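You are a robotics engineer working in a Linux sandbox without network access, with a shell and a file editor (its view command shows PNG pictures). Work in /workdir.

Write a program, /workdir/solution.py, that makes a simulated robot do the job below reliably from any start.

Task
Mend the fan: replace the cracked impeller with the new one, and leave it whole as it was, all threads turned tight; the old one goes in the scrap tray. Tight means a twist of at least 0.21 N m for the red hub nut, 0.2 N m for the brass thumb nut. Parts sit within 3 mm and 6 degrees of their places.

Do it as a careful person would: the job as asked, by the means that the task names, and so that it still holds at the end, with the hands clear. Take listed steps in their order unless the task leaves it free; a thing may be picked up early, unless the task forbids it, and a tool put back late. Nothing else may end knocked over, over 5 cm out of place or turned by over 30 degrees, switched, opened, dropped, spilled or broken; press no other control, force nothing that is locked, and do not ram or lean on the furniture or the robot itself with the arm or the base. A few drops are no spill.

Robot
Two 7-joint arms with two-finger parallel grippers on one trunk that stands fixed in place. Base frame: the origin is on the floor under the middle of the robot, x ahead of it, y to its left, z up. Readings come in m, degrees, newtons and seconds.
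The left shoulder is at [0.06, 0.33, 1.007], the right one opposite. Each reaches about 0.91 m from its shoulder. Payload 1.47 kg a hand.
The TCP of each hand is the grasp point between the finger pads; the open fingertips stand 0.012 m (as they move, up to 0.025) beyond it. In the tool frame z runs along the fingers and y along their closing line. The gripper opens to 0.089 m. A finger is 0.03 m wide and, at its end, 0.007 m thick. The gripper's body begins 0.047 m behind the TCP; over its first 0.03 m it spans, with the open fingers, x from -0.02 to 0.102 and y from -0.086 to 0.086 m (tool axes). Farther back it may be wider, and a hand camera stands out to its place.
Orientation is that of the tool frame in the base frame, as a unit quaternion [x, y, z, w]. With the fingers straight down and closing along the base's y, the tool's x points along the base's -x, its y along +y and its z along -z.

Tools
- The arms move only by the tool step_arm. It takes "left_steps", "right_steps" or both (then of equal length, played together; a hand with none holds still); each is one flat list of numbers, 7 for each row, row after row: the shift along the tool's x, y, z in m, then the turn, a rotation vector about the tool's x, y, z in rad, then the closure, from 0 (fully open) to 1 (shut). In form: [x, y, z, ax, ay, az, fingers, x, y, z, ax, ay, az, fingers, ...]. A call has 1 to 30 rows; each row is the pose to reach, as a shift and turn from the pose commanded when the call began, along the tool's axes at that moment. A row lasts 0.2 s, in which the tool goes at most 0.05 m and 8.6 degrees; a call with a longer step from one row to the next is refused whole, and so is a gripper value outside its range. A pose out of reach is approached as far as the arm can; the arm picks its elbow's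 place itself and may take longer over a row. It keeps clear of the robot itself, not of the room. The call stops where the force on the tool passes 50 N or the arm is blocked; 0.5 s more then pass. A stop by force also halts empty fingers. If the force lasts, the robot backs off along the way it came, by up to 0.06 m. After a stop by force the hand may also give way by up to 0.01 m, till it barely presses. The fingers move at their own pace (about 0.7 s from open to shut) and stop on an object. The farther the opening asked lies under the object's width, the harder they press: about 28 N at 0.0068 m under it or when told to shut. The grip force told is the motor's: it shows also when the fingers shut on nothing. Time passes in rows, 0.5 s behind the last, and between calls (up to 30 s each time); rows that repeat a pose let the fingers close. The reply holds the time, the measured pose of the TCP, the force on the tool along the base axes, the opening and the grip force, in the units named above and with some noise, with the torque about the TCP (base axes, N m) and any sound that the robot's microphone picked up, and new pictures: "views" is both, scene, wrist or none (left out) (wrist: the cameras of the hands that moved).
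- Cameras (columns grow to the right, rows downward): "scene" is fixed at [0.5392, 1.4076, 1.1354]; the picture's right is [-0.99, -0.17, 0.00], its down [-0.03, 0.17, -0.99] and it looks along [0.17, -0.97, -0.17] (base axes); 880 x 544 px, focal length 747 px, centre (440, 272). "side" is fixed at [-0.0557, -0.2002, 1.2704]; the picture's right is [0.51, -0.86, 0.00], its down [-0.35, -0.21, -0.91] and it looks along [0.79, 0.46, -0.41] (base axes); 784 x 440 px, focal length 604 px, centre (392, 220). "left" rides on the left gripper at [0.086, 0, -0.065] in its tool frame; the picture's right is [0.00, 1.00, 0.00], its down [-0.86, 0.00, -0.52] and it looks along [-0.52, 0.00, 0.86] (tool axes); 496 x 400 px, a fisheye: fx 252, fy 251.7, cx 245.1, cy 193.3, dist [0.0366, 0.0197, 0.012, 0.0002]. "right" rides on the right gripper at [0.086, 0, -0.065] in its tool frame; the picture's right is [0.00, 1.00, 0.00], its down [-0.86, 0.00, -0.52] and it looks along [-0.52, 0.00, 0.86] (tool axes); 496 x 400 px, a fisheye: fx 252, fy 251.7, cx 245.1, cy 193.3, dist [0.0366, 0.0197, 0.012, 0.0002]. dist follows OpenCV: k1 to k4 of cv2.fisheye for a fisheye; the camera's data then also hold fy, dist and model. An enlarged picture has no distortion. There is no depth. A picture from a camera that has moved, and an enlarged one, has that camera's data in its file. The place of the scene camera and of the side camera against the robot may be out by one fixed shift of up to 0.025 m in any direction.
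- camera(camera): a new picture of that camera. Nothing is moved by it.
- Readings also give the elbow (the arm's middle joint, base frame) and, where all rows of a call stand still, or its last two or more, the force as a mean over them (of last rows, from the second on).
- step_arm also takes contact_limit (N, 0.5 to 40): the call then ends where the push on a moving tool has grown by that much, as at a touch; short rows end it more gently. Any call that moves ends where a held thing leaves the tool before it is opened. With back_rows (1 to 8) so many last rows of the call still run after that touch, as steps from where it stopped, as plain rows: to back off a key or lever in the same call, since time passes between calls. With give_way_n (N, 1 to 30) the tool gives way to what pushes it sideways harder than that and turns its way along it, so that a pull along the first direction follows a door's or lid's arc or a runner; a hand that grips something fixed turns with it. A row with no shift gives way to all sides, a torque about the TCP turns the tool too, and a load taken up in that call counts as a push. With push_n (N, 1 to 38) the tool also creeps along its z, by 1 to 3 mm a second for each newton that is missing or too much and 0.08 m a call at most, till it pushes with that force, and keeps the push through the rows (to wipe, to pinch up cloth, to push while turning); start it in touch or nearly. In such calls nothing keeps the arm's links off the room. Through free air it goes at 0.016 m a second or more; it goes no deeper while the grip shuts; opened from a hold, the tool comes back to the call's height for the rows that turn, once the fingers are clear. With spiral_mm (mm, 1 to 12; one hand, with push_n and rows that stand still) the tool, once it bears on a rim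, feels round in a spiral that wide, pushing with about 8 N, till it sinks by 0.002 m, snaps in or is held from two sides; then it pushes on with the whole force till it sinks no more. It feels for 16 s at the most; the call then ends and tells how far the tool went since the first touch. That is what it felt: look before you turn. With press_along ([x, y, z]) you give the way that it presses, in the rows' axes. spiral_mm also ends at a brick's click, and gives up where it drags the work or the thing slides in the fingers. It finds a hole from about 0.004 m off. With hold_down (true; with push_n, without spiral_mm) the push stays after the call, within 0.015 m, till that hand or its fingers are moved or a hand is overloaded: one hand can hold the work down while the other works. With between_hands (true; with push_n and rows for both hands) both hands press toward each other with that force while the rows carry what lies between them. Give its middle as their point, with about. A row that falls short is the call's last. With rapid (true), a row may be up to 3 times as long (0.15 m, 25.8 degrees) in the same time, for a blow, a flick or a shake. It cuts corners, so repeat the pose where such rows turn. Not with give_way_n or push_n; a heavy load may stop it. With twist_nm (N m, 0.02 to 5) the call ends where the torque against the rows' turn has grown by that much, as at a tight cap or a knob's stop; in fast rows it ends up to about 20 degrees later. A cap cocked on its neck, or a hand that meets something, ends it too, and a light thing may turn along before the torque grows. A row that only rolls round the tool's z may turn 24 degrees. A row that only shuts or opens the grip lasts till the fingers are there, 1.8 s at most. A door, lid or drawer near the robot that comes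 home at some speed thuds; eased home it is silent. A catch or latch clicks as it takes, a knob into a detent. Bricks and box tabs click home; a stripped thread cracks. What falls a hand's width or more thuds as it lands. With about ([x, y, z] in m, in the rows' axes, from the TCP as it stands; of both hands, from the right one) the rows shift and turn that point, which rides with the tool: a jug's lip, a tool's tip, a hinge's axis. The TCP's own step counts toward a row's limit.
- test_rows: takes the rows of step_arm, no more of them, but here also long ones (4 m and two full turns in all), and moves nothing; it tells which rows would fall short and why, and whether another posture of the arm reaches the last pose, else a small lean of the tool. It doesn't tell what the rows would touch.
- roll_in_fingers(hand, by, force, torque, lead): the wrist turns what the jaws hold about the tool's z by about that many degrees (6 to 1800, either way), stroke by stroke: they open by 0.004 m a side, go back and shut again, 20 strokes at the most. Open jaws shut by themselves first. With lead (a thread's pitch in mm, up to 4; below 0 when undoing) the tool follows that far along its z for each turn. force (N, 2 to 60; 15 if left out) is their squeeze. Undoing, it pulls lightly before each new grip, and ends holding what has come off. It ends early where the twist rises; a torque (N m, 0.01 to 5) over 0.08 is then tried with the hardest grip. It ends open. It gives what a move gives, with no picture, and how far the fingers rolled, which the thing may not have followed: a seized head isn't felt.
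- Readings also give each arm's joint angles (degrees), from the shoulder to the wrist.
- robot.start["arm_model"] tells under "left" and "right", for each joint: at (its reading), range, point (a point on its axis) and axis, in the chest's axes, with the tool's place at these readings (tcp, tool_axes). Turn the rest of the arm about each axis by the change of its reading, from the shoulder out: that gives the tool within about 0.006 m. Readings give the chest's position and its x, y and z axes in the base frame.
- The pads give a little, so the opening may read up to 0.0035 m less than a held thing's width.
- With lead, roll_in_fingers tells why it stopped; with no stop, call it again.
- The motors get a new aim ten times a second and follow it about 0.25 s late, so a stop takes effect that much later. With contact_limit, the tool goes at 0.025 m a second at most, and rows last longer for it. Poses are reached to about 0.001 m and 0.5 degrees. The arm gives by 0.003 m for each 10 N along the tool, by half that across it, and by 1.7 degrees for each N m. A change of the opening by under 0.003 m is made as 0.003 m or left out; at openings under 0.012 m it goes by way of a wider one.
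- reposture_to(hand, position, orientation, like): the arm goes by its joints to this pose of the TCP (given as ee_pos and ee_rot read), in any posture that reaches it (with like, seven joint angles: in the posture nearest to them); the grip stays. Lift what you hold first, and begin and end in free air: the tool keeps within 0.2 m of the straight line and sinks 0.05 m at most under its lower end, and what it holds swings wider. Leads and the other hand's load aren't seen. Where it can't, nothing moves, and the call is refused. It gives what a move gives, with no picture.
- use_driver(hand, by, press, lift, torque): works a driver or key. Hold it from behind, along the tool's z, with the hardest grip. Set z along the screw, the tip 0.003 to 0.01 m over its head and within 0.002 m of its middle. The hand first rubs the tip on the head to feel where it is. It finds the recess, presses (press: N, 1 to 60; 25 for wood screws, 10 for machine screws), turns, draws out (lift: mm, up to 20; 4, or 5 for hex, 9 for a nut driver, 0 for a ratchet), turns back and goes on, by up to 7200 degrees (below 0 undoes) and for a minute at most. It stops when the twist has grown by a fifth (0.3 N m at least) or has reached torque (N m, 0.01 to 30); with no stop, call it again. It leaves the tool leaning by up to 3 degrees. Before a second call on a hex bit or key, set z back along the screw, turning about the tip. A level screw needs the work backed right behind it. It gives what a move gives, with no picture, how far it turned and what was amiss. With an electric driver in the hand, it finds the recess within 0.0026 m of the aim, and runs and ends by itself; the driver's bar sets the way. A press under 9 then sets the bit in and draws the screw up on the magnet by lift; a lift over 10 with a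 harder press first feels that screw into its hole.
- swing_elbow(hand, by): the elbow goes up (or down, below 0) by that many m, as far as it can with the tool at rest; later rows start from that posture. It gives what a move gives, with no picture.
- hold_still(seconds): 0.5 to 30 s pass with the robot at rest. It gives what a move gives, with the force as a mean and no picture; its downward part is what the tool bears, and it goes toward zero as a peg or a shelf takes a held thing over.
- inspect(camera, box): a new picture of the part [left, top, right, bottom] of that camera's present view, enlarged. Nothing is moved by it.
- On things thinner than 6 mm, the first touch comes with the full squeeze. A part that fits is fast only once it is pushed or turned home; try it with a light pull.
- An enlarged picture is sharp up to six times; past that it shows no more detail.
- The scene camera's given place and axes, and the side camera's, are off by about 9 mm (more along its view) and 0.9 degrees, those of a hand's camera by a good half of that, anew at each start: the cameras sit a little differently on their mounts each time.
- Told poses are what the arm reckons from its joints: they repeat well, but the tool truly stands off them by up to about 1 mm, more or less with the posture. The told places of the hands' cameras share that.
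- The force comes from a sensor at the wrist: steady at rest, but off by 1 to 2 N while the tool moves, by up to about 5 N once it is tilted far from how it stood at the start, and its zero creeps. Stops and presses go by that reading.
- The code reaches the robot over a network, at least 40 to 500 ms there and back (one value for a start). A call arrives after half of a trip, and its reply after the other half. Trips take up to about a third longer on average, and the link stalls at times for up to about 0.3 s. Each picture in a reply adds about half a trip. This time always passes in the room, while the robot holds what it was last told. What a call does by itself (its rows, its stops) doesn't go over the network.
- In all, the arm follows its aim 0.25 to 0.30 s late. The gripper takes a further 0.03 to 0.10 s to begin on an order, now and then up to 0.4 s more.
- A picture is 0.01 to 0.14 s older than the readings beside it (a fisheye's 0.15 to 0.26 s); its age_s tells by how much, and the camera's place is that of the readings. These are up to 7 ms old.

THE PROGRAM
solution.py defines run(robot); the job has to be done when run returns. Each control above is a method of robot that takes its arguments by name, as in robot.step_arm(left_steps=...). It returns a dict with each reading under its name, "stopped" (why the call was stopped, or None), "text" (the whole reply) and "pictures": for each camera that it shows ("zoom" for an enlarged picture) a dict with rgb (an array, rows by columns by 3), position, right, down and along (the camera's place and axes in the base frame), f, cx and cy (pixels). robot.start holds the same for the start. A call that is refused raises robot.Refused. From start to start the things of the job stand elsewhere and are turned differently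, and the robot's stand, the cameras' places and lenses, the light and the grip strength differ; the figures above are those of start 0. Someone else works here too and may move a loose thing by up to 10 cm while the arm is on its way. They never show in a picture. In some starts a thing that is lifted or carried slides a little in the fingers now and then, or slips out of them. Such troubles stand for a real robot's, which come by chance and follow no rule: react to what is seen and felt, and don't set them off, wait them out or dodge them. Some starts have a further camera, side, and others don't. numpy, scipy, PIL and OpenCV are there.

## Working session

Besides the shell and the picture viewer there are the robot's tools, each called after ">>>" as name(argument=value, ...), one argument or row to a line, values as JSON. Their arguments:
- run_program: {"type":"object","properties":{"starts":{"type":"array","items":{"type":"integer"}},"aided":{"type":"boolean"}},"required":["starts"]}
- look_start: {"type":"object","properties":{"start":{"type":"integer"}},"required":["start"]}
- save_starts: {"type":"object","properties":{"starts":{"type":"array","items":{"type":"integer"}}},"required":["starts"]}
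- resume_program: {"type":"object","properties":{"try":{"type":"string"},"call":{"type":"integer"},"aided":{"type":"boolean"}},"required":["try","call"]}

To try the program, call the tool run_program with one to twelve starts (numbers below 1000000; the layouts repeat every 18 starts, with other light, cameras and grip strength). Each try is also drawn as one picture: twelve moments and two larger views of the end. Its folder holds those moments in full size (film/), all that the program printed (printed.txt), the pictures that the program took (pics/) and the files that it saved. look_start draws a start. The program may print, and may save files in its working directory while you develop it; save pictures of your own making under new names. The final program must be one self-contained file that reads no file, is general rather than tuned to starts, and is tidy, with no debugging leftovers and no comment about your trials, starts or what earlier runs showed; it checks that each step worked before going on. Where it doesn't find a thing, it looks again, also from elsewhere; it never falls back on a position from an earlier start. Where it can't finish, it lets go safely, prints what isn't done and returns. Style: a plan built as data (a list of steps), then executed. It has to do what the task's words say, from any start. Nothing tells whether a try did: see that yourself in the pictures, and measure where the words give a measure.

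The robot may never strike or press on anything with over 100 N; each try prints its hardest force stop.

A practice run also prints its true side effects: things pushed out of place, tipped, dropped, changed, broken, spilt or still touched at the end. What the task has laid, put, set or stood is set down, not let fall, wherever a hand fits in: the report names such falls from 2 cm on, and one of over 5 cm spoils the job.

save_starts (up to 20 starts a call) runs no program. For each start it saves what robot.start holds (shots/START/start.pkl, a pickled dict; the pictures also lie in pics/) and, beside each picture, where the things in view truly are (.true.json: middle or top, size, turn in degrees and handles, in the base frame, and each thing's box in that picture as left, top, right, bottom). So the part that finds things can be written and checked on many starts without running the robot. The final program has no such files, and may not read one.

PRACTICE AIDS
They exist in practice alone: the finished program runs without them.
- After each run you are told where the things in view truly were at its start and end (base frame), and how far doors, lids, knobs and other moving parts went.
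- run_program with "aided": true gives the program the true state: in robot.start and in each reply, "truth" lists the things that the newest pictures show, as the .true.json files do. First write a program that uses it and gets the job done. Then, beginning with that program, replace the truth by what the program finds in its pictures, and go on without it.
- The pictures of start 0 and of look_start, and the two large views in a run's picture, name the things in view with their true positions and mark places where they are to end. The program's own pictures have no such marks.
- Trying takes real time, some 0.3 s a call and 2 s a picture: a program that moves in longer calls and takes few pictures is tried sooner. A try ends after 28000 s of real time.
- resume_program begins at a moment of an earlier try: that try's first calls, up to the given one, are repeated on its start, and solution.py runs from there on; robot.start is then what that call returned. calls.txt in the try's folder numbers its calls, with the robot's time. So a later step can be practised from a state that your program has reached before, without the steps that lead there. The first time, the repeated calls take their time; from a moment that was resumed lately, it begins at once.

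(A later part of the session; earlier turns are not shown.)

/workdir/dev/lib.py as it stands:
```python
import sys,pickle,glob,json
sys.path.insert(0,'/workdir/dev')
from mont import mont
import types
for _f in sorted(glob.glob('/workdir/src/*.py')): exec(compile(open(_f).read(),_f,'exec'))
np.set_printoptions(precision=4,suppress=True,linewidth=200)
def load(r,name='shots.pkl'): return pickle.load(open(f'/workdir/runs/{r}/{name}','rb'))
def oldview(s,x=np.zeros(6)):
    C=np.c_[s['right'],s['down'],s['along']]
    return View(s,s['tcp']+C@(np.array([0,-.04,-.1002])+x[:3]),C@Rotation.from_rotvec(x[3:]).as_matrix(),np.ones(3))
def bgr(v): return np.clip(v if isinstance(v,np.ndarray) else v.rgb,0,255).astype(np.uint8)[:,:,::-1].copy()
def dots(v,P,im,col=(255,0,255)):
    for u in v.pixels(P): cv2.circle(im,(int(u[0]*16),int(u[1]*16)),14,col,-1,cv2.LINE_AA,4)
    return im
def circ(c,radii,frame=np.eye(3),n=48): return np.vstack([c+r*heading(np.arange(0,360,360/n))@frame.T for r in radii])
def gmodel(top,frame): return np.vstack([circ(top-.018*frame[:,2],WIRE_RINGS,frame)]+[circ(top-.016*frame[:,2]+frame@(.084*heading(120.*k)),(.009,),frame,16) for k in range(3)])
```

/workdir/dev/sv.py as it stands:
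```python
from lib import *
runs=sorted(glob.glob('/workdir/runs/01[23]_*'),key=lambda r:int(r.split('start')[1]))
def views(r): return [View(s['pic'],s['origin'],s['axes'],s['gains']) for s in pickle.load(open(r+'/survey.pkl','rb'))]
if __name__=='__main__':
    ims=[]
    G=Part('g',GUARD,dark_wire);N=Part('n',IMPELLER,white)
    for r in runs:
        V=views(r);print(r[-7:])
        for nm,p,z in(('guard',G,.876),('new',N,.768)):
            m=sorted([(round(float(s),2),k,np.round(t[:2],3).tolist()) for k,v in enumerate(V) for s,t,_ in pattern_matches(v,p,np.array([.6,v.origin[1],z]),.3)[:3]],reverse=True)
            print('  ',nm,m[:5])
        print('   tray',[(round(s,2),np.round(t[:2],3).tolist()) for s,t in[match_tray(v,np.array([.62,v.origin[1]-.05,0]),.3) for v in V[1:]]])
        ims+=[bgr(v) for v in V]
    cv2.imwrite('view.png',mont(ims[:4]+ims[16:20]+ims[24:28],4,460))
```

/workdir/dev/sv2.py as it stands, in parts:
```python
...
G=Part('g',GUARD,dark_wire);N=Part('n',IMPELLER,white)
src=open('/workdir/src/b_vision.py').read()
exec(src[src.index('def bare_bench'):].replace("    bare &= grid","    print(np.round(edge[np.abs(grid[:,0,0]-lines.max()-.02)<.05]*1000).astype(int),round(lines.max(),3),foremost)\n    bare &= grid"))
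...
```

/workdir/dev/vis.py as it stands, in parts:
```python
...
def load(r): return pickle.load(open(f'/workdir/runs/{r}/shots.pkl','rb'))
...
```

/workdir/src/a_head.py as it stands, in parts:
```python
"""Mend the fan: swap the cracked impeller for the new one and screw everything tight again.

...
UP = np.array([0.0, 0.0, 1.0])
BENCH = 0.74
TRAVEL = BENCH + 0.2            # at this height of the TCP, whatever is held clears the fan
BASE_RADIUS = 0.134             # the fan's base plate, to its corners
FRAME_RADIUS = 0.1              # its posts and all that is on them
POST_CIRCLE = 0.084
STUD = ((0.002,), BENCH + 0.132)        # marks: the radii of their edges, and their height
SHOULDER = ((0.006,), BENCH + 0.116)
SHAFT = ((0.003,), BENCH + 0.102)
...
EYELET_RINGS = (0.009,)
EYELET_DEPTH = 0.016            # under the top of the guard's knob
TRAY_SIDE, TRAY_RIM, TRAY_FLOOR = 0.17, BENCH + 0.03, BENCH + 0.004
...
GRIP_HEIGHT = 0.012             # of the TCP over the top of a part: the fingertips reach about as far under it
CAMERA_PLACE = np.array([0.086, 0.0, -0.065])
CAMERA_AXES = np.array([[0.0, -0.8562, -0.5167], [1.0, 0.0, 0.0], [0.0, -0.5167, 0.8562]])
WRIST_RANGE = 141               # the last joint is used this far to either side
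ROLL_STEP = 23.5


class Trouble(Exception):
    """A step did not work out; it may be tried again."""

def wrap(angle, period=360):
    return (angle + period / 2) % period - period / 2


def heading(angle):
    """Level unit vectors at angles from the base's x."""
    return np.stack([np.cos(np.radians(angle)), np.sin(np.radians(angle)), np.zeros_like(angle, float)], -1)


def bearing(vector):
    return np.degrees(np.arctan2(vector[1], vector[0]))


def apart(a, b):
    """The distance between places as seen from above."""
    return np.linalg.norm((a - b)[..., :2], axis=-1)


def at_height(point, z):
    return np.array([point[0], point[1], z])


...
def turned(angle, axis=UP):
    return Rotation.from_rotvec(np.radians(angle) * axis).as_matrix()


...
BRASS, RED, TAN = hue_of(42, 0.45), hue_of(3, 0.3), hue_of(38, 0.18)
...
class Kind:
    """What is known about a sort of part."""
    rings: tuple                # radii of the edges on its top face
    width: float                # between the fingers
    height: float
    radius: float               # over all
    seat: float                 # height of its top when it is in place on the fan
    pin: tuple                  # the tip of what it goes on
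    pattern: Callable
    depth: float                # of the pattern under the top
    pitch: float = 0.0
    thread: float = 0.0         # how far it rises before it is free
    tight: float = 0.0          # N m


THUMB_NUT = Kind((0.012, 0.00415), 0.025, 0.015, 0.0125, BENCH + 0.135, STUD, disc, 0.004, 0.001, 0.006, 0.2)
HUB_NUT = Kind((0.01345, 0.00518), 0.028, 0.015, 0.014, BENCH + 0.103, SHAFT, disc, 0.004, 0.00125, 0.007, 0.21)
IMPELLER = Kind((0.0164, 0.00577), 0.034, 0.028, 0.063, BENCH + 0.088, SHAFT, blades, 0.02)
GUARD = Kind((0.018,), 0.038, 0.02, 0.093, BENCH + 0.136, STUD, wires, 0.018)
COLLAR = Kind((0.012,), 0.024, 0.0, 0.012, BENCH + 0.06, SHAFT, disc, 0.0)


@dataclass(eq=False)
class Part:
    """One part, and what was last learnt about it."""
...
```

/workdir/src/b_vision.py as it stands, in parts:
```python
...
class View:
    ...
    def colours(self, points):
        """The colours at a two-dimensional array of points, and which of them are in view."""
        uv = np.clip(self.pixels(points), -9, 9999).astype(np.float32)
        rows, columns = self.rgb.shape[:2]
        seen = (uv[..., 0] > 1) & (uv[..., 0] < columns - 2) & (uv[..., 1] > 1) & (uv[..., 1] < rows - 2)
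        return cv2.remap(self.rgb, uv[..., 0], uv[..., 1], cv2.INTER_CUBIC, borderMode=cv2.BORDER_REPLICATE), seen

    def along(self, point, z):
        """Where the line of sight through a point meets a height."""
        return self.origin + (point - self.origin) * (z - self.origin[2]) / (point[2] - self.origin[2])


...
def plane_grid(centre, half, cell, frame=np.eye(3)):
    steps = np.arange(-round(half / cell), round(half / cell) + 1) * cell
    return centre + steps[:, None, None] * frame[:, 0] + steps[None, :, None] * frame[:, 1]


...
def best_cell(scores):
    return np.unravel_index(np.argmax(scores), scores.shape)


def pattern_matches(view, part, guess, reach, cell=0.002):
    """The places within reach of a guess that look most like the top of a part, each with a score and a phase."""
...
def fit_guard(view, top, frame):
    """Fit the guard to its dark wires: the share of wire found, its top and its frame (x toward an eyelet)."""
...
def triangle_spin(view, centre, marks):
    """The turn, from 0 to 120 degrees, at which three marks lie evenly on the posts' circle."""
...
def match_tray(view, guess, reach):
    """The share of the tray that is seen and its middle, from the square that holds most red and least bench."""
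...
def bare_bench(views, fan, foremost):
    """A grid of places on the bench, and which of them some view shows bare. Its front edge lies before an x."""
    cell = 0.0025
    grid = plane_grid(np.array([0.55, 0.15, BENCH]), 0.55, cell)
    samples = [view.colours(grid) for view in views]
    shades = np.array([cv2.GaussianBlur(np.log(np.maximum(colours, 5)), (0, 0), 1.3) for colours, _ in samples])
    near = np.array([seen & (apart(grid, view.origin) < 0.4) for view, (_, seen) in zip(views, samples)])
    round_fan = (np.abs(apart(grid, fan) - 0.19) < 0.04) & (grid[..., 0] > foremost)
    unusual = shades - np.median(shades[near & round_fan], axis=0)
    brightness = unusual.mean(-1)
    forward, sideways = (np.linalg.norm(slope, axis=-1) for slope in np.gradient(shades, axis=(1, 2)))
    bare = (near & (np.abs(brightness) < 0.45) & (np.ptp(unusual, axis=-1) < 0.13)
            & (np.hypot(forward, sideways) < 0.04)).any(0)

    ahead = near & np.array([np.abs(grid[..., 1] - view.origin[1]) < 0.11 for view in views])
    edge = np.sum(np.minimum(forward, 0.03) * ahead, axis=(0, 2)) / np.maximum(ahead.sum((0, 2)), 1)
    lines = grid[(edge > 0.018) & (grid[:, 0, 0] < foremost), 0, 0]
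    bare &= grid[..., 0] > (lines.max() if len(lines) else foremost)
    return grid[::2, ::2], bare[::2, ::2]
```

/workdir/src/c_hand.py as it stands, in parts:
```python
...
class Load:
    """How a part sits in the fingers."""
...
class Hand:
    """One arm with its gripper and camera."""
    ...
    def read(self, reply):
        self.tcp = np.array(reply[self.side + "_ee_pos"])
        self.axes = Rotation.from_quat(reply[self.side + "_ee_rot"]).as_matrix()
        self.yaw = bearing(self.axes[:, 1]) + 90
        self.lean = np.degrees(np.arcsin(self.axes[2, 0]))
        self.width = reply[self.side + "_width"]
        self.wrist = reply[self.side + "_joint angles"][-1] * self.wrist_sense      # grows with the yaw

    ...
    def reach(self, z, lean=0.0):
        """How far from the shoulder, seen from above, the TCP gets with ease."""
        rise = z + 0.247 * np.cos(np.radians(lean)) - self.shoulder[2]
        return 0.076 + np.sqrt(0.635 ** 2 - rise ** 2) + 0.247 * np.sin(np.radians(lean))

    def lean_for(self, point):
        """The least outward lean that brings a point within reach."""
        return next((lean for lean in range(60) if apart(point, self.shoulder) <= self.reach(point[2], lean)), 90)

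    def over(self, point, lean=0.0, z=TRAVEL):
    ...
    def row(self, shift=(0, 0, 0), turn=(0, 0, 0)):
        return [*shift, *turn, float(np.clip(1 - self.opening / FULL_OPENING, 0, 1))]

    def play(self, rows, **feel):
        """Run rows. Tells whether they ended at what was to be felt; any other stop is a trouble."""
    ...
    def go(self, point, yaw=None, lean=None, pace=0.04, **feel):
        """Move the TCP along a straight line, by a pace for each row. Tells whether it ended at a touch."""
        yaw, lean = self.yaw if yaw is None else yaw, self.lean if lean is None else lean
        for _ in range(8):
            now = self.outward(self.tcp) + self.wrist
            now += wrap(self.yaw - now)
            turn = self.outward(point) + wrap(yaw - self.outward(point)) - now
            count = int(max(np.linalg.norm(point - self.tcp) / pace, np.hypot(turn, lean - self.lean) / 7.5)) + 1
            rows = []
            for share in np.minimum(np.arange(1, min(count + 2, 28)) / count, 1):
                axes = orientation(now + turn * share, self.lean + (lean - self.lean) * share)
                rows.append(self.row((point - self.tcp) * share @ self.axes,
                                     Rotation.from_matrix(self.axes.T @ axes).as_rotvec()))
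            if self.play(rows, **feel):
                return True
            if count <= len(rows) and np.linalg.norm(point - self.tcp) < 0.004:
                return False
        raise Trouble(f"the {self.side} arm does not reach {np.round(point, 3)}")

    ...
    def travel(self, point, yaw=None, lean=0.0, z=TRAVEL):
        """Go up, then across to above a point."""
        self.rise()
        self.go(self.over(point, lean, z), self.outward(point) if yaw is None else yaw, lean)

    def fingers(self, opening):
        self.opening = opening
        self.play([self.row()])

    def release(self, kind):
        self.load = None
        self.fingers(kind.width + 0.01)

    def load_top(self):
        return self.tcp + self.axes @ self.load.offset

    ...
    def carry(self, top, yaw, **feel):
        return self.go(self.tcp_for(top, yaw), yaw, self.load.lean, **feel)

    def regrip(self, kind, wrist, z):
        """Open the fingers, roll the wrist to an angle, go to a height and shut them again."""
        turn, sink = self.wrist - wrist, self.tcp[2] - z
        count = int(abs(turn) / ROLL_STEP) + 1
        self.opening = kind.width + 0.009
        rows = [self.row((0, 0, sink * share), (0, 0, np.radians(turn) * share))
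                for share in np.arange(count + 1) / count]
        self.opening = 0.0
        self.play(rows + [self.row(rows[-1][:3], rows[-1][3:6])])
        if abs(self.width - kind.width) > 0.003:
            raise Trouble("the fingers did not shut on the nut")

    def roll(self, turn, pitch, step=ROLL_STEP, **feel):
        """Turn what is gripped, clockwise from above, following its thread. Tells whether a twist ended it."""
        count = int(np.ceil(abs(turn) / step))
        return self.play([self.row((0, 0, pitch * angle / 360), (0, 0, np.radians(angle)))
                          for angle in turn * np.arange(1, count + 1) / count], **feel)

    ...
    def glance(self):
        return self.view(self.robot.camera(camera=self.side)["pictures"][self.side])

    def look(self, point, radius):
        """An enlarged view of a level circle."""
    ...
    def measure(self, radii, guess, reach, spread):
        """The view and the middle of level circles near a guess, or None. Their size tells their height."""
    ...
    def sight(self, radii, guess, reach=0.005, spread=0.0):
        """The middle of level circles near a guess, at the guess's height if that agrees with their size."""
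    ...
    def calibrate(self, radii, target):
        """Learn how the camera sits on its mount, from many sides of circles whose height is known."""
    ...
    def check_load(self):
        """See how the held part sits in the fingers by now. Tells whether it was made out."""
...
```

```bash
cd /workdir && python3 - <<'EOF'
import re
def sub(f,a,b):
    s=open(f).read(); assert s.count(a)==1,(f,a,s.count(a)); open(f,'w').write(s.replace(a,b))
h='src/a_head.py'
sub(h,'''WRIST_RANGE = 141               # the last joint is used this far to either side
ROLL_STEP = 23.5
''','''WRIST_RANGE = 141               # the last joint is used this far to either side
ROLL_STEP = 23.5
CLEARING = 0.06                 # a part is lifted and lowered straight for this far
UPRIGHT_REACH = 0.68            # from the shoulder, for turning a nut
LEAN_AT_FAN = 12                # with more lean, the gripper's body would come near the posts
''')
sub(h,'''    depth: float                # of the pattern under the top
    pitch''','''    depth: float                # of the pattern under the top
    symmetry: float = 1.0       # the turn after which it looks the same
    pitch''')
sub(h,'''THUMB_NUT = Kind((0.012, 0.00415), 0.025, 0.015, 0.0125, BENCH + 0.135, STUD, disc, 0.004, 0.001, 0.006, 0.2)
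HUB_NUT = Kind((0.01345, 0.00518), 0.028, 0.015, 0.014, BENCH + 0.103, SHAFT, disc, 0.004, 0.00125, 0.007, 0.21)
IMPELLER = Kind((0.0164, 0.00577), 0.034, 0.028, 0.063, BENCH + 0.088, SHAFT, blades, 0.02)
GUARD = Kind((0.018,), 0.038, 0.02, 0.093, BENCH + 0.136, STUD, wires, 0.018)
''','''THUMB_NUT = Kind((0.012, 0.00415), 0.025, 0.015, 0.0125, BENCH + 0.135, STUD, disc, 0.004,
                 pitch=0.001, thread=0.006, tight=0.2)
HUB_NUT = Kind((0.01345, 0.00518), 0.028, 0.015, 0.014, BENCH + 0.103, SHAFT, disc, 0.004,
               pitch=0.00125, thread=0.007, tight=0.21)
IMPELLER = Kind((0.0164, 0.00577), 0.034, 0.028, 0.063, BENCH + 0.088, SHAFT, blades, 0.02, symmetry=72)
GUARD = Kind((0.018,), 0.038, 0.02, 0.093, BENCH + 0.136, STUD, wires, 0.018, symmetry=120)
''')
v='src/b_vision.py'
sub(v,'''    lines = grid[(edge > 0.018) & (grid[:, 0, 0] < foremost), 0, 0]
    bare &= grid[..., 0] > (lines.max() if len(lines) else foremost)
    return grid[::2, ::2], bare[::2, ::2]
''','''    lines = grid[(edge > 0.016) & (grid[:, 0, 0] < foremost), 0, 0]
    patches, _ = label(bare & (grid[..., 0] > (lines.max() if len(lines) else foremost)))
    beside_fan = np.bincount(patches[round_fan], minlength=patches.max() + 1) > 0.05 * round_fan.sum()
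    return grid[::2, ::2], (beside_fan[patches] & (patches > 0))[::2, ::2]
''')
c='src/c_hand.py'
sub(c,'''        return next((lean for lean in range(60) if apart(point, self.shoulder) <= self.reach(point[2], lean)), 90)
''','''        distance = apart(point, self.shoulder)
        return next((lean for lean in range(45) if distance <= self.reach(point[2] + CLEARING, lean)), 45)
''')
sub(c,'''        """The least outward lean that brings a point within reach."""''','''        """The least outward lean that brings a point, and the way up from it, within reach."""''')
sub(c,'''            if count <= len(rows) and np.linalg.norm(point - self.tcp) < 0.004:
                return False''','''            if count <= len(rows) and np.linalg.norm(point - self.tcp) < 0.003 and abs(wrap(yaw - self.yaw)) < 2:
                return False''')
sub(c,'''    def fingers(self, opening):''','''    def rest(self):
        """Get out of the way, high up and to the side."""
        place = at_height(self.shoulder + [0.3, 0.13 * np.sign(self.shoulder[1]), 0.0], 1.12)
        self.rise()
        self.go(place, self.outward(place), 0.0)

    def fingers(self, opening):''')
sub(c,'''    def release(self, kind):''','''    def grip(self, part):
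        self.fingers(0.0)
        if abs(self.width - part.kind.width) > 0.003:
            raise Trouble(f"the fingers did not shut on the {part.name}")
        self.load = Load(part, (part.top - self.tcp) @ self.axes * [1, 0, 1], self.lean, part.spin - self.yaw)

    def lift(self):
        """Pull the gripped part up gently. Tells whether it came free."""
        start = self.tcp
        return not (self.go(start + 0.004 * UP, pace=0.001, contact_limit=4)
                    or self.go(start + (CLEARING - GRIP_HEIGHT) * UP, pace=0.004, contact_limit=6))

    def release(self, kind):''')
sub(c,'''    def regrip(self, kind, wrist, z):''','''    def lower(self, top, yaw, force):
        """Lower the held part till it bears. Tells how far its top then is over the place."""
        if not self.carry(top + 0.005 * UP, yaw, pace=0.003, contact_limit=force):
            self.carry(top - 0.006 * UP, yaw, pace=0.0015, contact_limit=force)
        return self.load_top()[2] - top[2]

    def feel_in(self, top):
        """Feel round for the pin that the held part bears on. Tells how far its top then is over the place."""
        self.play([self.row()] * 3, push_n=8, spiral_mm=3, press_along=(-UP @ self.axes).tolist())
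        return self.load_top()[2] - top[2]

    def regrip(self, kind, wrist, z):''')
EOF
cat > src/d_job.py <<'EOF'
# ----------------------------------------------------------------------------------------------------- the job

THUMB_NUTS = ("first thumb nut", "second thumb nut", "third thumb nut")


class Job:
    """What is known about the bench, and the steps of the work. Each step may be repeated after a trouble."""

    def __init__(self, robot):
        self.left, self.right = Hand(robot, "left"), Hand(robot, "right")
        self.nuts = [Part(name, THUMB_NUT, BRASS, post=post) for post, name in enumerate(THUMB_NUTS)]
        self.guard = Part("guard", GUARD, dark_wire)
        self.hub_nut = Part("hub nut", HUB_NUT, RED)
        self.cracked = Part("cracked impeller", IMPELLER, TAN)
        self.new = Part("new impeller", IMPELLER, white, mounted=False)
        self.stack = [self.guard, self.hub_nut, self.cracked, self.new, Part("collar", COLLAR, white)]
        self.parts = {part.name: part for part in self.nuts + self.stack}
        self.fan = self.tray = self.grid = self.bare = None
        self.spin = self.blade_spin = 0.0       # of the first post, and of the blades as they were found
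        self.fan_known = False
        self.drawn = np.zeros(3)                # how far the fan has been drawn from its place

    # Finding

    def place_of(self, part):
        """Where the top of a part is when it sits on the fan."""
        off_centre = 0.0 if part.post is None else POST_CIRCLE * heading(self.spin + 120.0 * part.post)
        return at_height(self.fan + off_centre, part.kind.seat)

    def uppermost(self):
        return next(part for part in self.stack if part.mounted)

    def examine(self, hand, part, guess, reach=0.005, spread=0.0):
        """Look closely for a part near a guess, and note its place. Tells whether it is there."""
        kind, spin = part.kind, part.spin
        if kind is GUARD:
            view = hand.look(guess, kind.radius + reach)
            if reach > 0.005:
                matches = pattern_matches(view, part, guess, reach, 0.001)
                if not matches:
                    return False
                guess = matches[0][1]
                marks = (THUMB_NUT.rings, guess[2] - 0.001), (EYELET_RINGS, guess[2] - EYELET_DEPTH)
                spin += wrap(triangle_spin(view, guess, marks) - spin, kind.symmetry)
            share, top, frame = fit_guard(view, guess, turned(spin))
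            top, spin = top if share > 0.4 else None, bearing(frame[:, 0])
        else:
            top = hand.sight(kind.rings, guess, reach, spread)
            if kind is IMPELLER and top is not None and reach > 0.005:
                matches = pattern_matches(hand.glance(), part, top, 0.004)
                spin = matches[0][2] / 5 if matches else spin
        if top is not None:
            part.top, part.spin = top, spin
        return top is not None

    def visit(self, hand, part, guess, reach, spread):
        """Go above a guess and examine a part there."""
        lean = hand.lean_for(guess)
        back, z = (0.04, TRAVEL + 0.04) if part.kind is GUARD else (0.0, TRAVEL)
        hand.opening = part.kind.width + 0.012
        hand.travel(guess - back * heading(hand.outward(guess)), lean=lean, z=z)
        return self.examine(hand, part, guess, reach, spread)

    def overlook(self, hand, point):
        """A view from high up, straight down on a point."""
        hand.travel(point - 0.09 * heading(hand.outward(point)), lean=25.0, z=TRAVEL + 0.12)
        return hand.glance()

    def locate(self, hand, part):
        """Find a part: where it was last seen, or else anywhere round there."""
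        last, kind = part.top, part.kind
        if self.visit(hand, part, last, 0.012, kind.thread if part.mounted else 0.0):
            return
        others = [other.top for other in self.parts.values()
                  if other.kind is kind and other is not part and other.top is not None]
        level = at_height(last, kind.seat if part.mounted else BENCH + kind.height)
        for shift in ((0, 0, 0), (-0.06, 0.12, 0), (-0.06, -0.12, 0), (0.08, 0, 0)):
            matches = pattern_matches(self.overlook(hand, level + shift), part, level, 0.25)
            guesses = [top for _, top, _ in matches if all(apart(top, other) > kind.radius for other in others)]
            if any(self.visit(hand, part, guess, 0.02, 0.008) for guess in guesses[:3]):
                return
        raise Trouble(f"the {part.name} is not to be found")

    def settle_fan(self, centre, spin):
        self.fan, self.spin = at_height(centre, BENCH), self.spin + wrap(spin - self.spin, 120)
        for part in self.parts.values():
            if part.mounted:
                part.top = at_height(self.place_of(part), part.kind.seat if part.top is None else part.top[2])
        self.fan_known = True

    def find_fan(self):
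        """Find the fan from what is uppermost on it, unless nothing has put its place in doubt."""
        if not self.fan_known:
            part = self.uppermost()
            self.locate(self.left, part)
            if part is self.guard:
                self.settle_fan(part.top, part.spin)
            else:
                self.overlook(self.left, part.top)
                view = self.left.look(part.top, FRAME_RADIUS + 0.02)
                self.settle_fan(part.top, triangle_spin(view, part.top, (STUD, SHOULDER)))

    def sight_mark(self, mark, place, back=0.0):
        """The exact middle of a mark of the fan, seen from above or from farther back."""
        hand, (radii, z) = self.left, mark
        lean = hand.load.lean if hand.load else hand.lean_for(place)
        for turn in (0, 50, -50):
            yaw = hand.outward(place) + turn
            hand.travel(place - back * heading(yaw), yaw, lean)
            found = hand.measure(radii, at_height(place, z), 0.004, 0.0)
            if found:
                return found[0].along(found[1], z)
        raise Trouble("the fan is not where it was")

    def sight_studs(self):
        studs = np.array([self.sight_mark(STUD, self.place_of(nut)) for nut in self.nuts])
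        turns = [wrap(bearing(stud - studs.mean(0)) - self.spin, 120) for stud in studs]
        self.settle_fan(studs.mean(0), self.spin + np.mean(turns))

    def find_tray(self, hand):
        for shift in ((0, 0, 0), (0, 0, 0), (-0.06, 0.1, 0), (-0.06, -0.1, 0), (0, 0, 0)):
            share, middle = match_tray(self.overlook(hand, self.tray + shift), self.tray, 0.15)
            if share > 0.4:
                moved, self.tray = apart(middle, self.tray), middle
                if moved < 0.02:
                    return
        raise Trouble("the scrap tray is not to be found")

    # Making room

    def loose_things(self, but=None):
        """The middles and radii of what lies on the bench, or is to lie there."""
        things = [(self.tray, TRAY_SIDE * 0.7)]
        for part in self.parts.values():
            places = (part.spot, None if part.mounted else part.top)
            things += [(place, part.kind.radius) for place in places if place is not None and part is not but]
        return things

    def allot_spot(self, part):
        """Choose where a part is to wait: on the bare bench, within reach and with room round it."""
        room = distance_transform_edt(self.bare) * apart(self.grid[0, 0], self.grid[0, 1])
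        for place, radius in self.loose_things(but=part) + [(self.fan, BASE_RADIUS)]:
            room = np.minimum(room, apart(self.grid, place) - radius)
        hands = (self.left, self.right) if part is self.cracked else (self.left,)
        distances = [apart(self.grid, hand.shoulder) for hand in hands]
        strain = np.maximum(np.max(distances, axis=0) - 0.66, 0)
        fit = ((room > part.kind.radius + 0.005) & (strain < 0.07) & (np.min(distances, axis=0) > 0.3)
               & (apart(self.grid, self.fan) > 0.19) & (self.grid[..., 0] < (self.fan - self.drawn)[0] + 0.02))
        if not fit.any():
            raise Trouble(f"there is no room for the {part.name}")
        merit = np.minimum(room - part.kind.radius, 0.05) - 0.5 * strain - 0.1 * apart(self.grid, self.fan)
        part.spot = self.grid[best_cell(np.where(fit, merit, -1))]

    def clear_yaw(self, hand, point, spin=0.0, period=10.0):
        """Of the yaws a period apart, the one nearest to outward at which the gripper's body clears the fan."""
        outward = hand.outward(point)

        def cost(yaw):
            ahead, aside = heading(np.array([yaw, yaw + 90])) @ (self.fan - point)
            gap = np.hypot(max(-0.045 - ahead, ahead - 0.105, 0), max(abs(aside) - 0.086, 0)) - FRAME_RADIUS
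            return abs(yaw - outward) + 10000 * max(0.015 - gap, 0)

        turns = wrap(spin - outward + np.arange(0, 360, period))
        return min(outward + turns[np.abs(turns) < 130], key=cost)

    def slide_fan(self, shift):
        """Slide the fan over the bench by what is uppermost on it."""
        hand, part, start = self.left, self.uppermost(), self.fan
        self.straddle(hand, part, hand.lean_for(part.top + shift))
        hand.grip(part)
        self.drawn = self.drawn + shift
        self.fan_known = False
        hand.go(hand.tcp + shift, pace=0.006)
        part.top = hand.load_top()
        hand.release(part.kind)
        self.find_fan()
        self.drawn = self.drawn - shift + self.fan - start

    # Handling

    def straddle(self, hand, part, lean=0.0):
        """Bring the open fingers round a part."""
        self.locate(hand, part)
        lean = max(lean, hand.lean_for(part.top))
        yaw = self.clear_yaw(hand, part.top, *((part.spin + 60, 120) if part.kind is GUARD else ()))
        above = (GRIP_HEIGHT + 0.015 * np.sin(np.radians(lean))) * UP - 0.014 * np.tan(np.radians(lean)) * heading(yaw)
        hand.travel(part.top, yaw, lean)
        hand.go(part.top + above + 0.03 * UP)
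        if not self.examine(hand, part, part.top):
            raise Trouble(f"the {part.name} is no longer where it was")
        hand.go(part.top + above + 0.018 * UP)
        if hand.go(part.top + above, pace=0.003, contact_limit=5):
            raise Trouble(f"the fingers met something at the {part.name}")

    def pick(self, hand, part, lean=0.0):
        if hand.load is None:
            if part.mounted:
                self.find_fan()
            self.straddle(hand, part, lean)
            hand.grip(part)
            if not hand.lift():
                hand.release(part.kind)
                raise Trouble(f"the {part.name} does not come free")
            part.mounted = False

    def set_down(self, hand, place, floor):
        """Put the held part down. Tells whether it did get down to the floor; if not, it is still held."""
        part = hand.load.part
        top, yaw = at_height(place, floor + part.kind.height), self.clear_yaw(hand, place)
        hand.travel(top, yaw, hand.load.lean)
        hand.check_load()
        hand.carry(top + 0.04 * UP, yaw)
        if hand.lower(top, yaw, 3) > 0.007:
            hand.rise()
            return False
        part.top, part.spin = at_height(hand.load_top(), top[2]), hand.yaw + hand.load.spin
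        hand.release(part.kind)
        hand.rise()
        return True

    def put_aside(self, hand):
        part = hand.load.part
        for _ in range(3):
            if part.spot is None:
                self.allot_spot(part)
            if self.set_down(hand, part.spot, BENCH):
                return
            self.bare &= apart(self.grid, part.spot) > part.kind.radius + 0.04
            part.spot = None
        raise Trouble(f"the {part.name} finds no free place on the bench")

    def let_go(self):
        """After a trouble: put down what is held, open the fingers and get clear."""
        self.fan_known = False
        for hand in (self.right, self.left):
            if hand.load and not hand.load.part.mounted:
                self.put_aside(hand)
            hand.load = None
            hand.fingers(max(hand.width + 0.01, 0.04) if hand.opening == 0 else hand.opening)
            hand.rise()
        self.right.rest()

    # The steps

    def survey(self):
        """Look over the bench for the fan, the new impeller, the tray and bare places."""
        self.right.rest()
        views = []
        for x, lean in ((0.5, 25.0), (0.42, 15.0), (0.52, 40.0)):
            for y in (0.55, 0.33, 0.11, -0.11):
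                self.left.go(np.array([x, y, 1.12]), 0.0, lean)
                views.append(self.left.glance())
            guards, impellers = ([match for view in views
                                  for match in pattern_matches(view, part, np.array([0.6, view.origin[1], z]), 0.3)]
                                 for part, z in ((self.guard, GUARD.seat), (self.new, BENCH + IMPELLER.height)))
            trays = [match_tray(view, np.array([0.62, view.origin[1] - 0.05, 0.0]), 0.3) for view in views]
            guard, new, tray = (max(found, key=lambda match: match[0], default=(0,))
                                for found in (guards, impellers, trays))
            if guard[0] > 0.28 and new[0] > 0.37 and tray[0] > 0.85:
                self.guard.top, self.new.top, self.tray = guard[1], new[1], tray[1]
                self.grid, self.bare = bare_bench(views, guard[1], min(guard[1][0] - 0.095, new[1][0] - 0.017))
                return
        raise Trouble("the fan, the new impeller and the tray are not all to be seen")

    def tune_camera(self):
        self.find_fan()
        nearest = min((nut.top for nut in self.nuts), key=lambda top: apart(top, self.left.shoulder))
        self.left.calibrate(THUMB_NUT.rings, at_height(nearest, THUMB_NUT.seat))
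        self.fan_known = False

    def draw_fan_near(self):
        """Bring all three posts within reach of the upright tool, by the shortest way that is free."""
        for _ in range(3):
            self.find_fan()
            posts = [self.place_of(nut) for nut in self.nuts]
            if max(apart(post, self.left.shoulder) for post in posts) <= UPRIGHT_REACH:
                return
            shifts = plane_grid(np.zeros(3), 0.2, 0.005).reshape(-1, 3)
            fit = np.all([apart(post + shifts, self.left.shoulder) < UPRIGHT_REACH - 0.008 for post in posts], axis=0)
            for place, radius in self.loose_things():
                fit &= apart(self.fan + shifts, place) >= min(BASE_RADIUS + radius + 0.005, apart(self.fan, place))
            if fit.any():
                self.slide_fan(min(shifts[fit], key=np.linalg.norm))
        raise Trouble("the fan cannot be brought within reach")

    def make_room(self):
        for part in (self.guard, self.cracked, *self.nuts, self.hub_nut):
            if part is not self.cracked or self.left.lean_for(self.tray) > LEAN_AT_FAN:
                self.allot_spot(part)

    def unscrew(self, part):
        """Turn a nut till it has risen off its thread, and lift it off."""
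        hand, kind = self.left, part.kind
        if not part.mounted:
            return
        self.draw_fan_near()
        self.straddle(hand, part)
        free = kind.seat + kind.thread
        for _ in range(4):
            for _ in range(max(2, int((free - part.top[2]) / kind.pitch * 180 / WRIST_RANGE) + 1)):
                hand.regrip(kind, -WRIST_RANGE, kind.seat + GRIP_HEIGHT)
                hand.roll(-2 * WRIST_RANGE, kind.pitch)
            hand.release(kind)
            if not self.examine(hand, part, at_height(part.top, free), spread=kind.thread):
                raise Trouble(f"the {part.name} is not to be seen between the fingers")
            if part.top[2] > free - 0.002:
                hand.go(part.top + GRIP_HEIGHT * UP)
                hand.grip(part)
                if hand.lift():
                    part.mounted = False
                    return
                hand.release(kind)
        raise Trouble(f"the {part.name} does not come off its thread")

    def set_aside(self, part):
        if part.spot is None:
            self.allot_spot(part)
        self.pick(self.left, part, self.left.lean_for(part.spot))
        self.put_aside(self.left)

    def scrap(self, part):
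        """Lay a part in the tray; where that is far, the right hand takes the part over on the bench."""
        hand = self.left if self.left.lean_for(self.tray) <= LEAN_AT_FAN else self.right
        if hand is self.right:
            if part.mounted or hand.lean_for(part.top) > 20:
                self.set_aside(part)
            self.left.rest()
            if not hand.calibrated:
                self.locate(hand, part)
                hand.calibrate(part.kind.rings, at_height(part.top, BENCH + part.kind.height))
        self.pick(hand, part, hand.lean_for(self.tray))
        self.find_tray(hand)
        if not self.set_down(hand, self.tray, TRAY_FLOOR):
            raise Trouble(f"the {part.name} does not get down into the tray")
        self.find_tray(hand)
        self.locate(hand, part)
        if apart(part.top, self.tray) > 0.03 or part.top[2] > TRAY_FLOOR + part.kind.height + 0.006:
            raise Trouble(f"the {part.name} does not lie in the tray")
        part.spot, self.blade_spin = None, self.blade_spin or part.spin
        self.right.rest()

    def put_on(self, part):
        """Lower a part over its pin or pins, as far as it goes without turning."""
        hand, kind = self.left, part.kind
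        self.find_fan()
        if kind.thread:
            self.draw_fan_near()
        if kind is GUARD:
            self.sight_studs()
        self.pick(hand, part)
        mark = (HUB_NUT.rings, HUB_NUT.seat) if kind is GUARD else kind.pin
        middle = self.sight_mark(mark, self.place_of(part), 0.0 if kind.thread else CAMERA_PLACE[0])
        top, outward = at_height(middle, kind.seat + kind.thread), hand.outward(middle)
        hand.travel(top, outward, hand.load.lean)
        if not hand.check_load():
            raise Trouble(f"the {part.name} is not to be made out in the fingers")
        spin = self.spin if kind is GUARD else self.blade_spin
        yaw = outward + wrap(spin - hand.load.spin - outward, kind.symmetry)
        hand.travel(top, yaw, hand.load.lean)
        for rise in (0.008, 0.004):
            hand.carry(at_height(top, kind.pin[1] + kind.height + rise), yaw)
        if hand.lower(top, yaw, 5) > 0.002 and hand.feel_in(top) > 0.002:
            raise Trouble(f"the {part.name} does not go on")
        part.top, part.spin = top, hand.yaw + hand.load.spin
        hand.release(kind)
        if not self.examine(hand, part, top, spread=0.004) or np.linalg.norm(part.top - top) > 0.0028:
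            raise Trouble(f"the {part.name} does not sit in its place")
        part.top, part.spot, part.mounted = top, None, True

    def seated(self, hand, part):
        return (self.examine(hand, part, at_height(part.top, part.kind.seat), spread=part.kind.thread)
                and part.top[2] < part.kind.seat + 0.0015)

    def tighten(self, part):
        """Run a nut down its thread, pull it tight, and test that it bears more than the twist asked for."""
        hand, kind = self.left, part.kind
        z = kind.seat + GRIP_HEIGHT
        if self.fan_known:
            hand.go(at_height(part.top, z + kind.thread), lean=0.0)
        else:
            self.draw_fan_near()
            self.straddle(hand, part)
        for _ in range(16):
            hand.regrip(kind, WRIST_RANGE, z)
            if hand.roll(2 * WRIST_RANGE, kind.pitch, twist_nm=0.15) and self.seated(hand, part):
                break
        else:
            raise Trouble(f"the {part.name} does not run down its thread")
        for _ in range(4):
            hand.regrip(kind, 40, z)
            hand.roll(72, 0.0, step=4, twist_nm=kind.tight + 0.13)
            hand.regrip(kind, 20, z)
            if hand.roll(36, 0.0, step=2, twist_nm=kind.tight + 0.04):
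                hand.release(kind)
                hand.rise()
                return
        raise Trouble(f"the {part.name} does not get tight")

    def push_fan_back(self):
        for _ in range(3):
            self.find_fan()
            if np.linalg.norm(self.drawn) < 0.005:
                return
            self.slide_fan(-self.drawn)
        raise Trouble("the fan does not go back to its place")

    def withdraw(self):
        self.left.rest()
        self.right.rest()


PLAN = [
    ("survey", None),
    ("tune_camera", None),
    ("draw_fan_near", None),
    ("make_room", None),
    *[(action, nut) for nut in THUMB_NUTS for action in ("unscrew", "set_aside")],
    ("set_aside", "guard"),
    ("unscrew", "hub nut"),
    ("set_aside", "hub nut"),
    ("scrap", "cracked impeller"),
    ("put_on", "new impeller"),
    ("put_on", "hub nut"),
    ("tighten", "hub nut"),
    ("put_on", "guard"),
    *[(action, nut) for nut in THUMB_NUTS for action in ("put_on", "tighten")],
    ("push_fan_back", None),
    ("withdraw", None),
]
ATTEMPTS = 5


def wording(step):
    return " ".join(filter(None, step)).replace("_", " ")


def carry_out(job, step, troubles):
    """Do one step, letting go and beginning it anew after each trouble. Tells whether it was done."""
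    action, name = step
    for _ in range(ATTEMPTS):
        try:
            getattr(job, action)(*([job.parts[name]] if name else []))
            return True
        except troubles as trouble:
            print(f"{wording(step)}: {trouble}")
        for _ in range(ATTEMPTS):
            try:
                job.let_go()
                break
            except troubles as trouble:
                print(f"letting go: {trouble}")
    return False


def run(robot):
    job = Job(robot)
    for number, step in enumerate(PLAN):
        if not carry_out(job, step, (Trouble, robot.Refused)):
            print("Not done: " + "; ".join(map(wording, PLAN[number:])))
            return
    print("The fan is mended.")
EOF
cat > dev/spots.py <<'EOF'
from sv import *
class FH(Hand):
    def __init__(s,side): s.shoulder=np.array([.06,.33 if side=='left' else -.33,1.007]);s.side=side
ims=[]
SP={0:-47,2:-137,3:-31,4:-103,6:-107,8:-109,12:-97,13:-65,14:-138,17:-86}
for r in runs:
    V=views(r);n=int(r.split('start')[1])
    import lib
    lib.Hand=lambda rb,side:FH(side)
    J=Job(None);it=iter(V);J.right.rest=lambda:None;J.left.go=lambda *a:None;J.left.glance=lambda:next(it)
    J.survey();J.settle_fan(J.guard.top,SP[n])
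    def slide(sh): J.drawn=J.drawn+sh;J.settle_fan(J.fan+sh,J.spin)
    J.slide_fan=slide
    J.draw_fan_near()
    try: J.make_room()
    except Trouble as e: print(e)
    print(n,'drawn',J.drawn[:2],'tray lean',J.left.lean_for(J.tray),J.right.lean_for(J.tray),'new',J.left.lean_for(J.new.top),[(p.name[:3],J.left.lean_for(p.spot),int(J.clear_yaw(J.left,p.spot)-J.left.outward(p.spot))) for p in J.parts.values() if p.spot is not None],J.right.lean_for(J.cracked.spot) if J.cracked.spot is not None else '')
    grid=plane_grid(np.array([0.55,0.15,BENCH]),.55,.0025)
    k=np.argmin([np.abs(grid[...,1]-v.origin[1]) for v in V],0)
    im=bgr(np.choose(k[...,None],[v.colours(grid)[0] for v in V]));b=np.kron(J.bare,np.ones((2,2)))[:441,:441]>0;im[b,0]=np.minimum(im[b,0].astype(int)+60,255)
    px=lambda p:(int((p[1]+.4)/.0025),int(p[0]/.0025))
    for p in J.parts.values():
        if p.spot is not None: cv2.circle(im,px(p.spot),int(p.kind.radius/.0025),(0,255,0),1)
    cv2.circle(im,px(J.fan),int(.134/.0025),(0,255,255),1);cv2.circle(im,px(J.tray),4,(0,255,255),1)
    ims.append(im[::-1,::-1][80:340].copy())
cv2.imwrite('view.png',np.vstack([np.hstack((ims+[ims[0]*0]*2)[k:k+4]) for k in(0,4,8)]))
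EOF
cd dev && time python3 spots.py
```

```text
0 drawn [0. 0.] tray lean 26 18 new 0 [('fir', 0, -69), ('sec', 0, -30), ('thi', 0, 86), ('gua', 0, -1), ('hub', 0, -80), ('cra', 0, 0)] 0
there is no room for the cracked impeller
2 drawn [-0.035  0.02 ] tray lean 33 0 new 0 [('gua', 0, -1)] 
3 drawn [0. 0.] tray lean 10 1 new 0 [('fir', 0, -5), ('sec', 0, 1), ('thi', 0, 33), ('gua', 0, -2), ('hub', 0, -26)] 
4 drawn [-0.065  0.05 ] tray lean 0 0 new 0 [('fir', 0, 32), ('sec', 0, 62), ('thi', 0, -4), ('gua', 0, 3), ('hub', 0, -41)] 
6 drawn [0. 0.] tray lean 3 0 new 0 [('fir', 0, 7), ('sec', 0, 47), ('thi', 0, 42), ('gua', 0, 4), ('hub', 0, -31)] 
8 drawn [0. 0.] tray lean 8 0 new 0 [('fir', 0, 53), ('sec', 0, -43), ('thi', 0, 3), ('gua', 0, 2), ('hub', 0, -4)] 
12 drawn [-0.08  0.02] tray lean 45 0 new 11 [('fir', 0, 39), ('sec', 0, 0), ('thi', 0, 76), ('gua', 0, 0), ('hub', 0, 2), ('cra', 0, 12)] 0
13 drawn [-0.02   0.005] tray lean 31 0 new 0 [('fir', 0, -32), ('sec', 0, 75), ('thi', 0, 51), ('gua', 0, -2), ('hub', 0, 2), ('cra', 0, -1)] 0
14 drawn [0. 0.] tray lean 7 0 new 0 [('fir', 0, -74), ('sec', 0, -22), ('thi', 0, 51), ('gua', 0, -2), ('hub', 0, 2)] 
17 drawn [0. 0.] tray lean 0 0 new 0 [('fir', 0, -57), ('sec', 0, 32), ('thi', 0, 62), ('gua', 0, 4), ('hub', 0, 1)] 
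real	0m26.029s
user	0m25.681s
sys	0m0.852s
```

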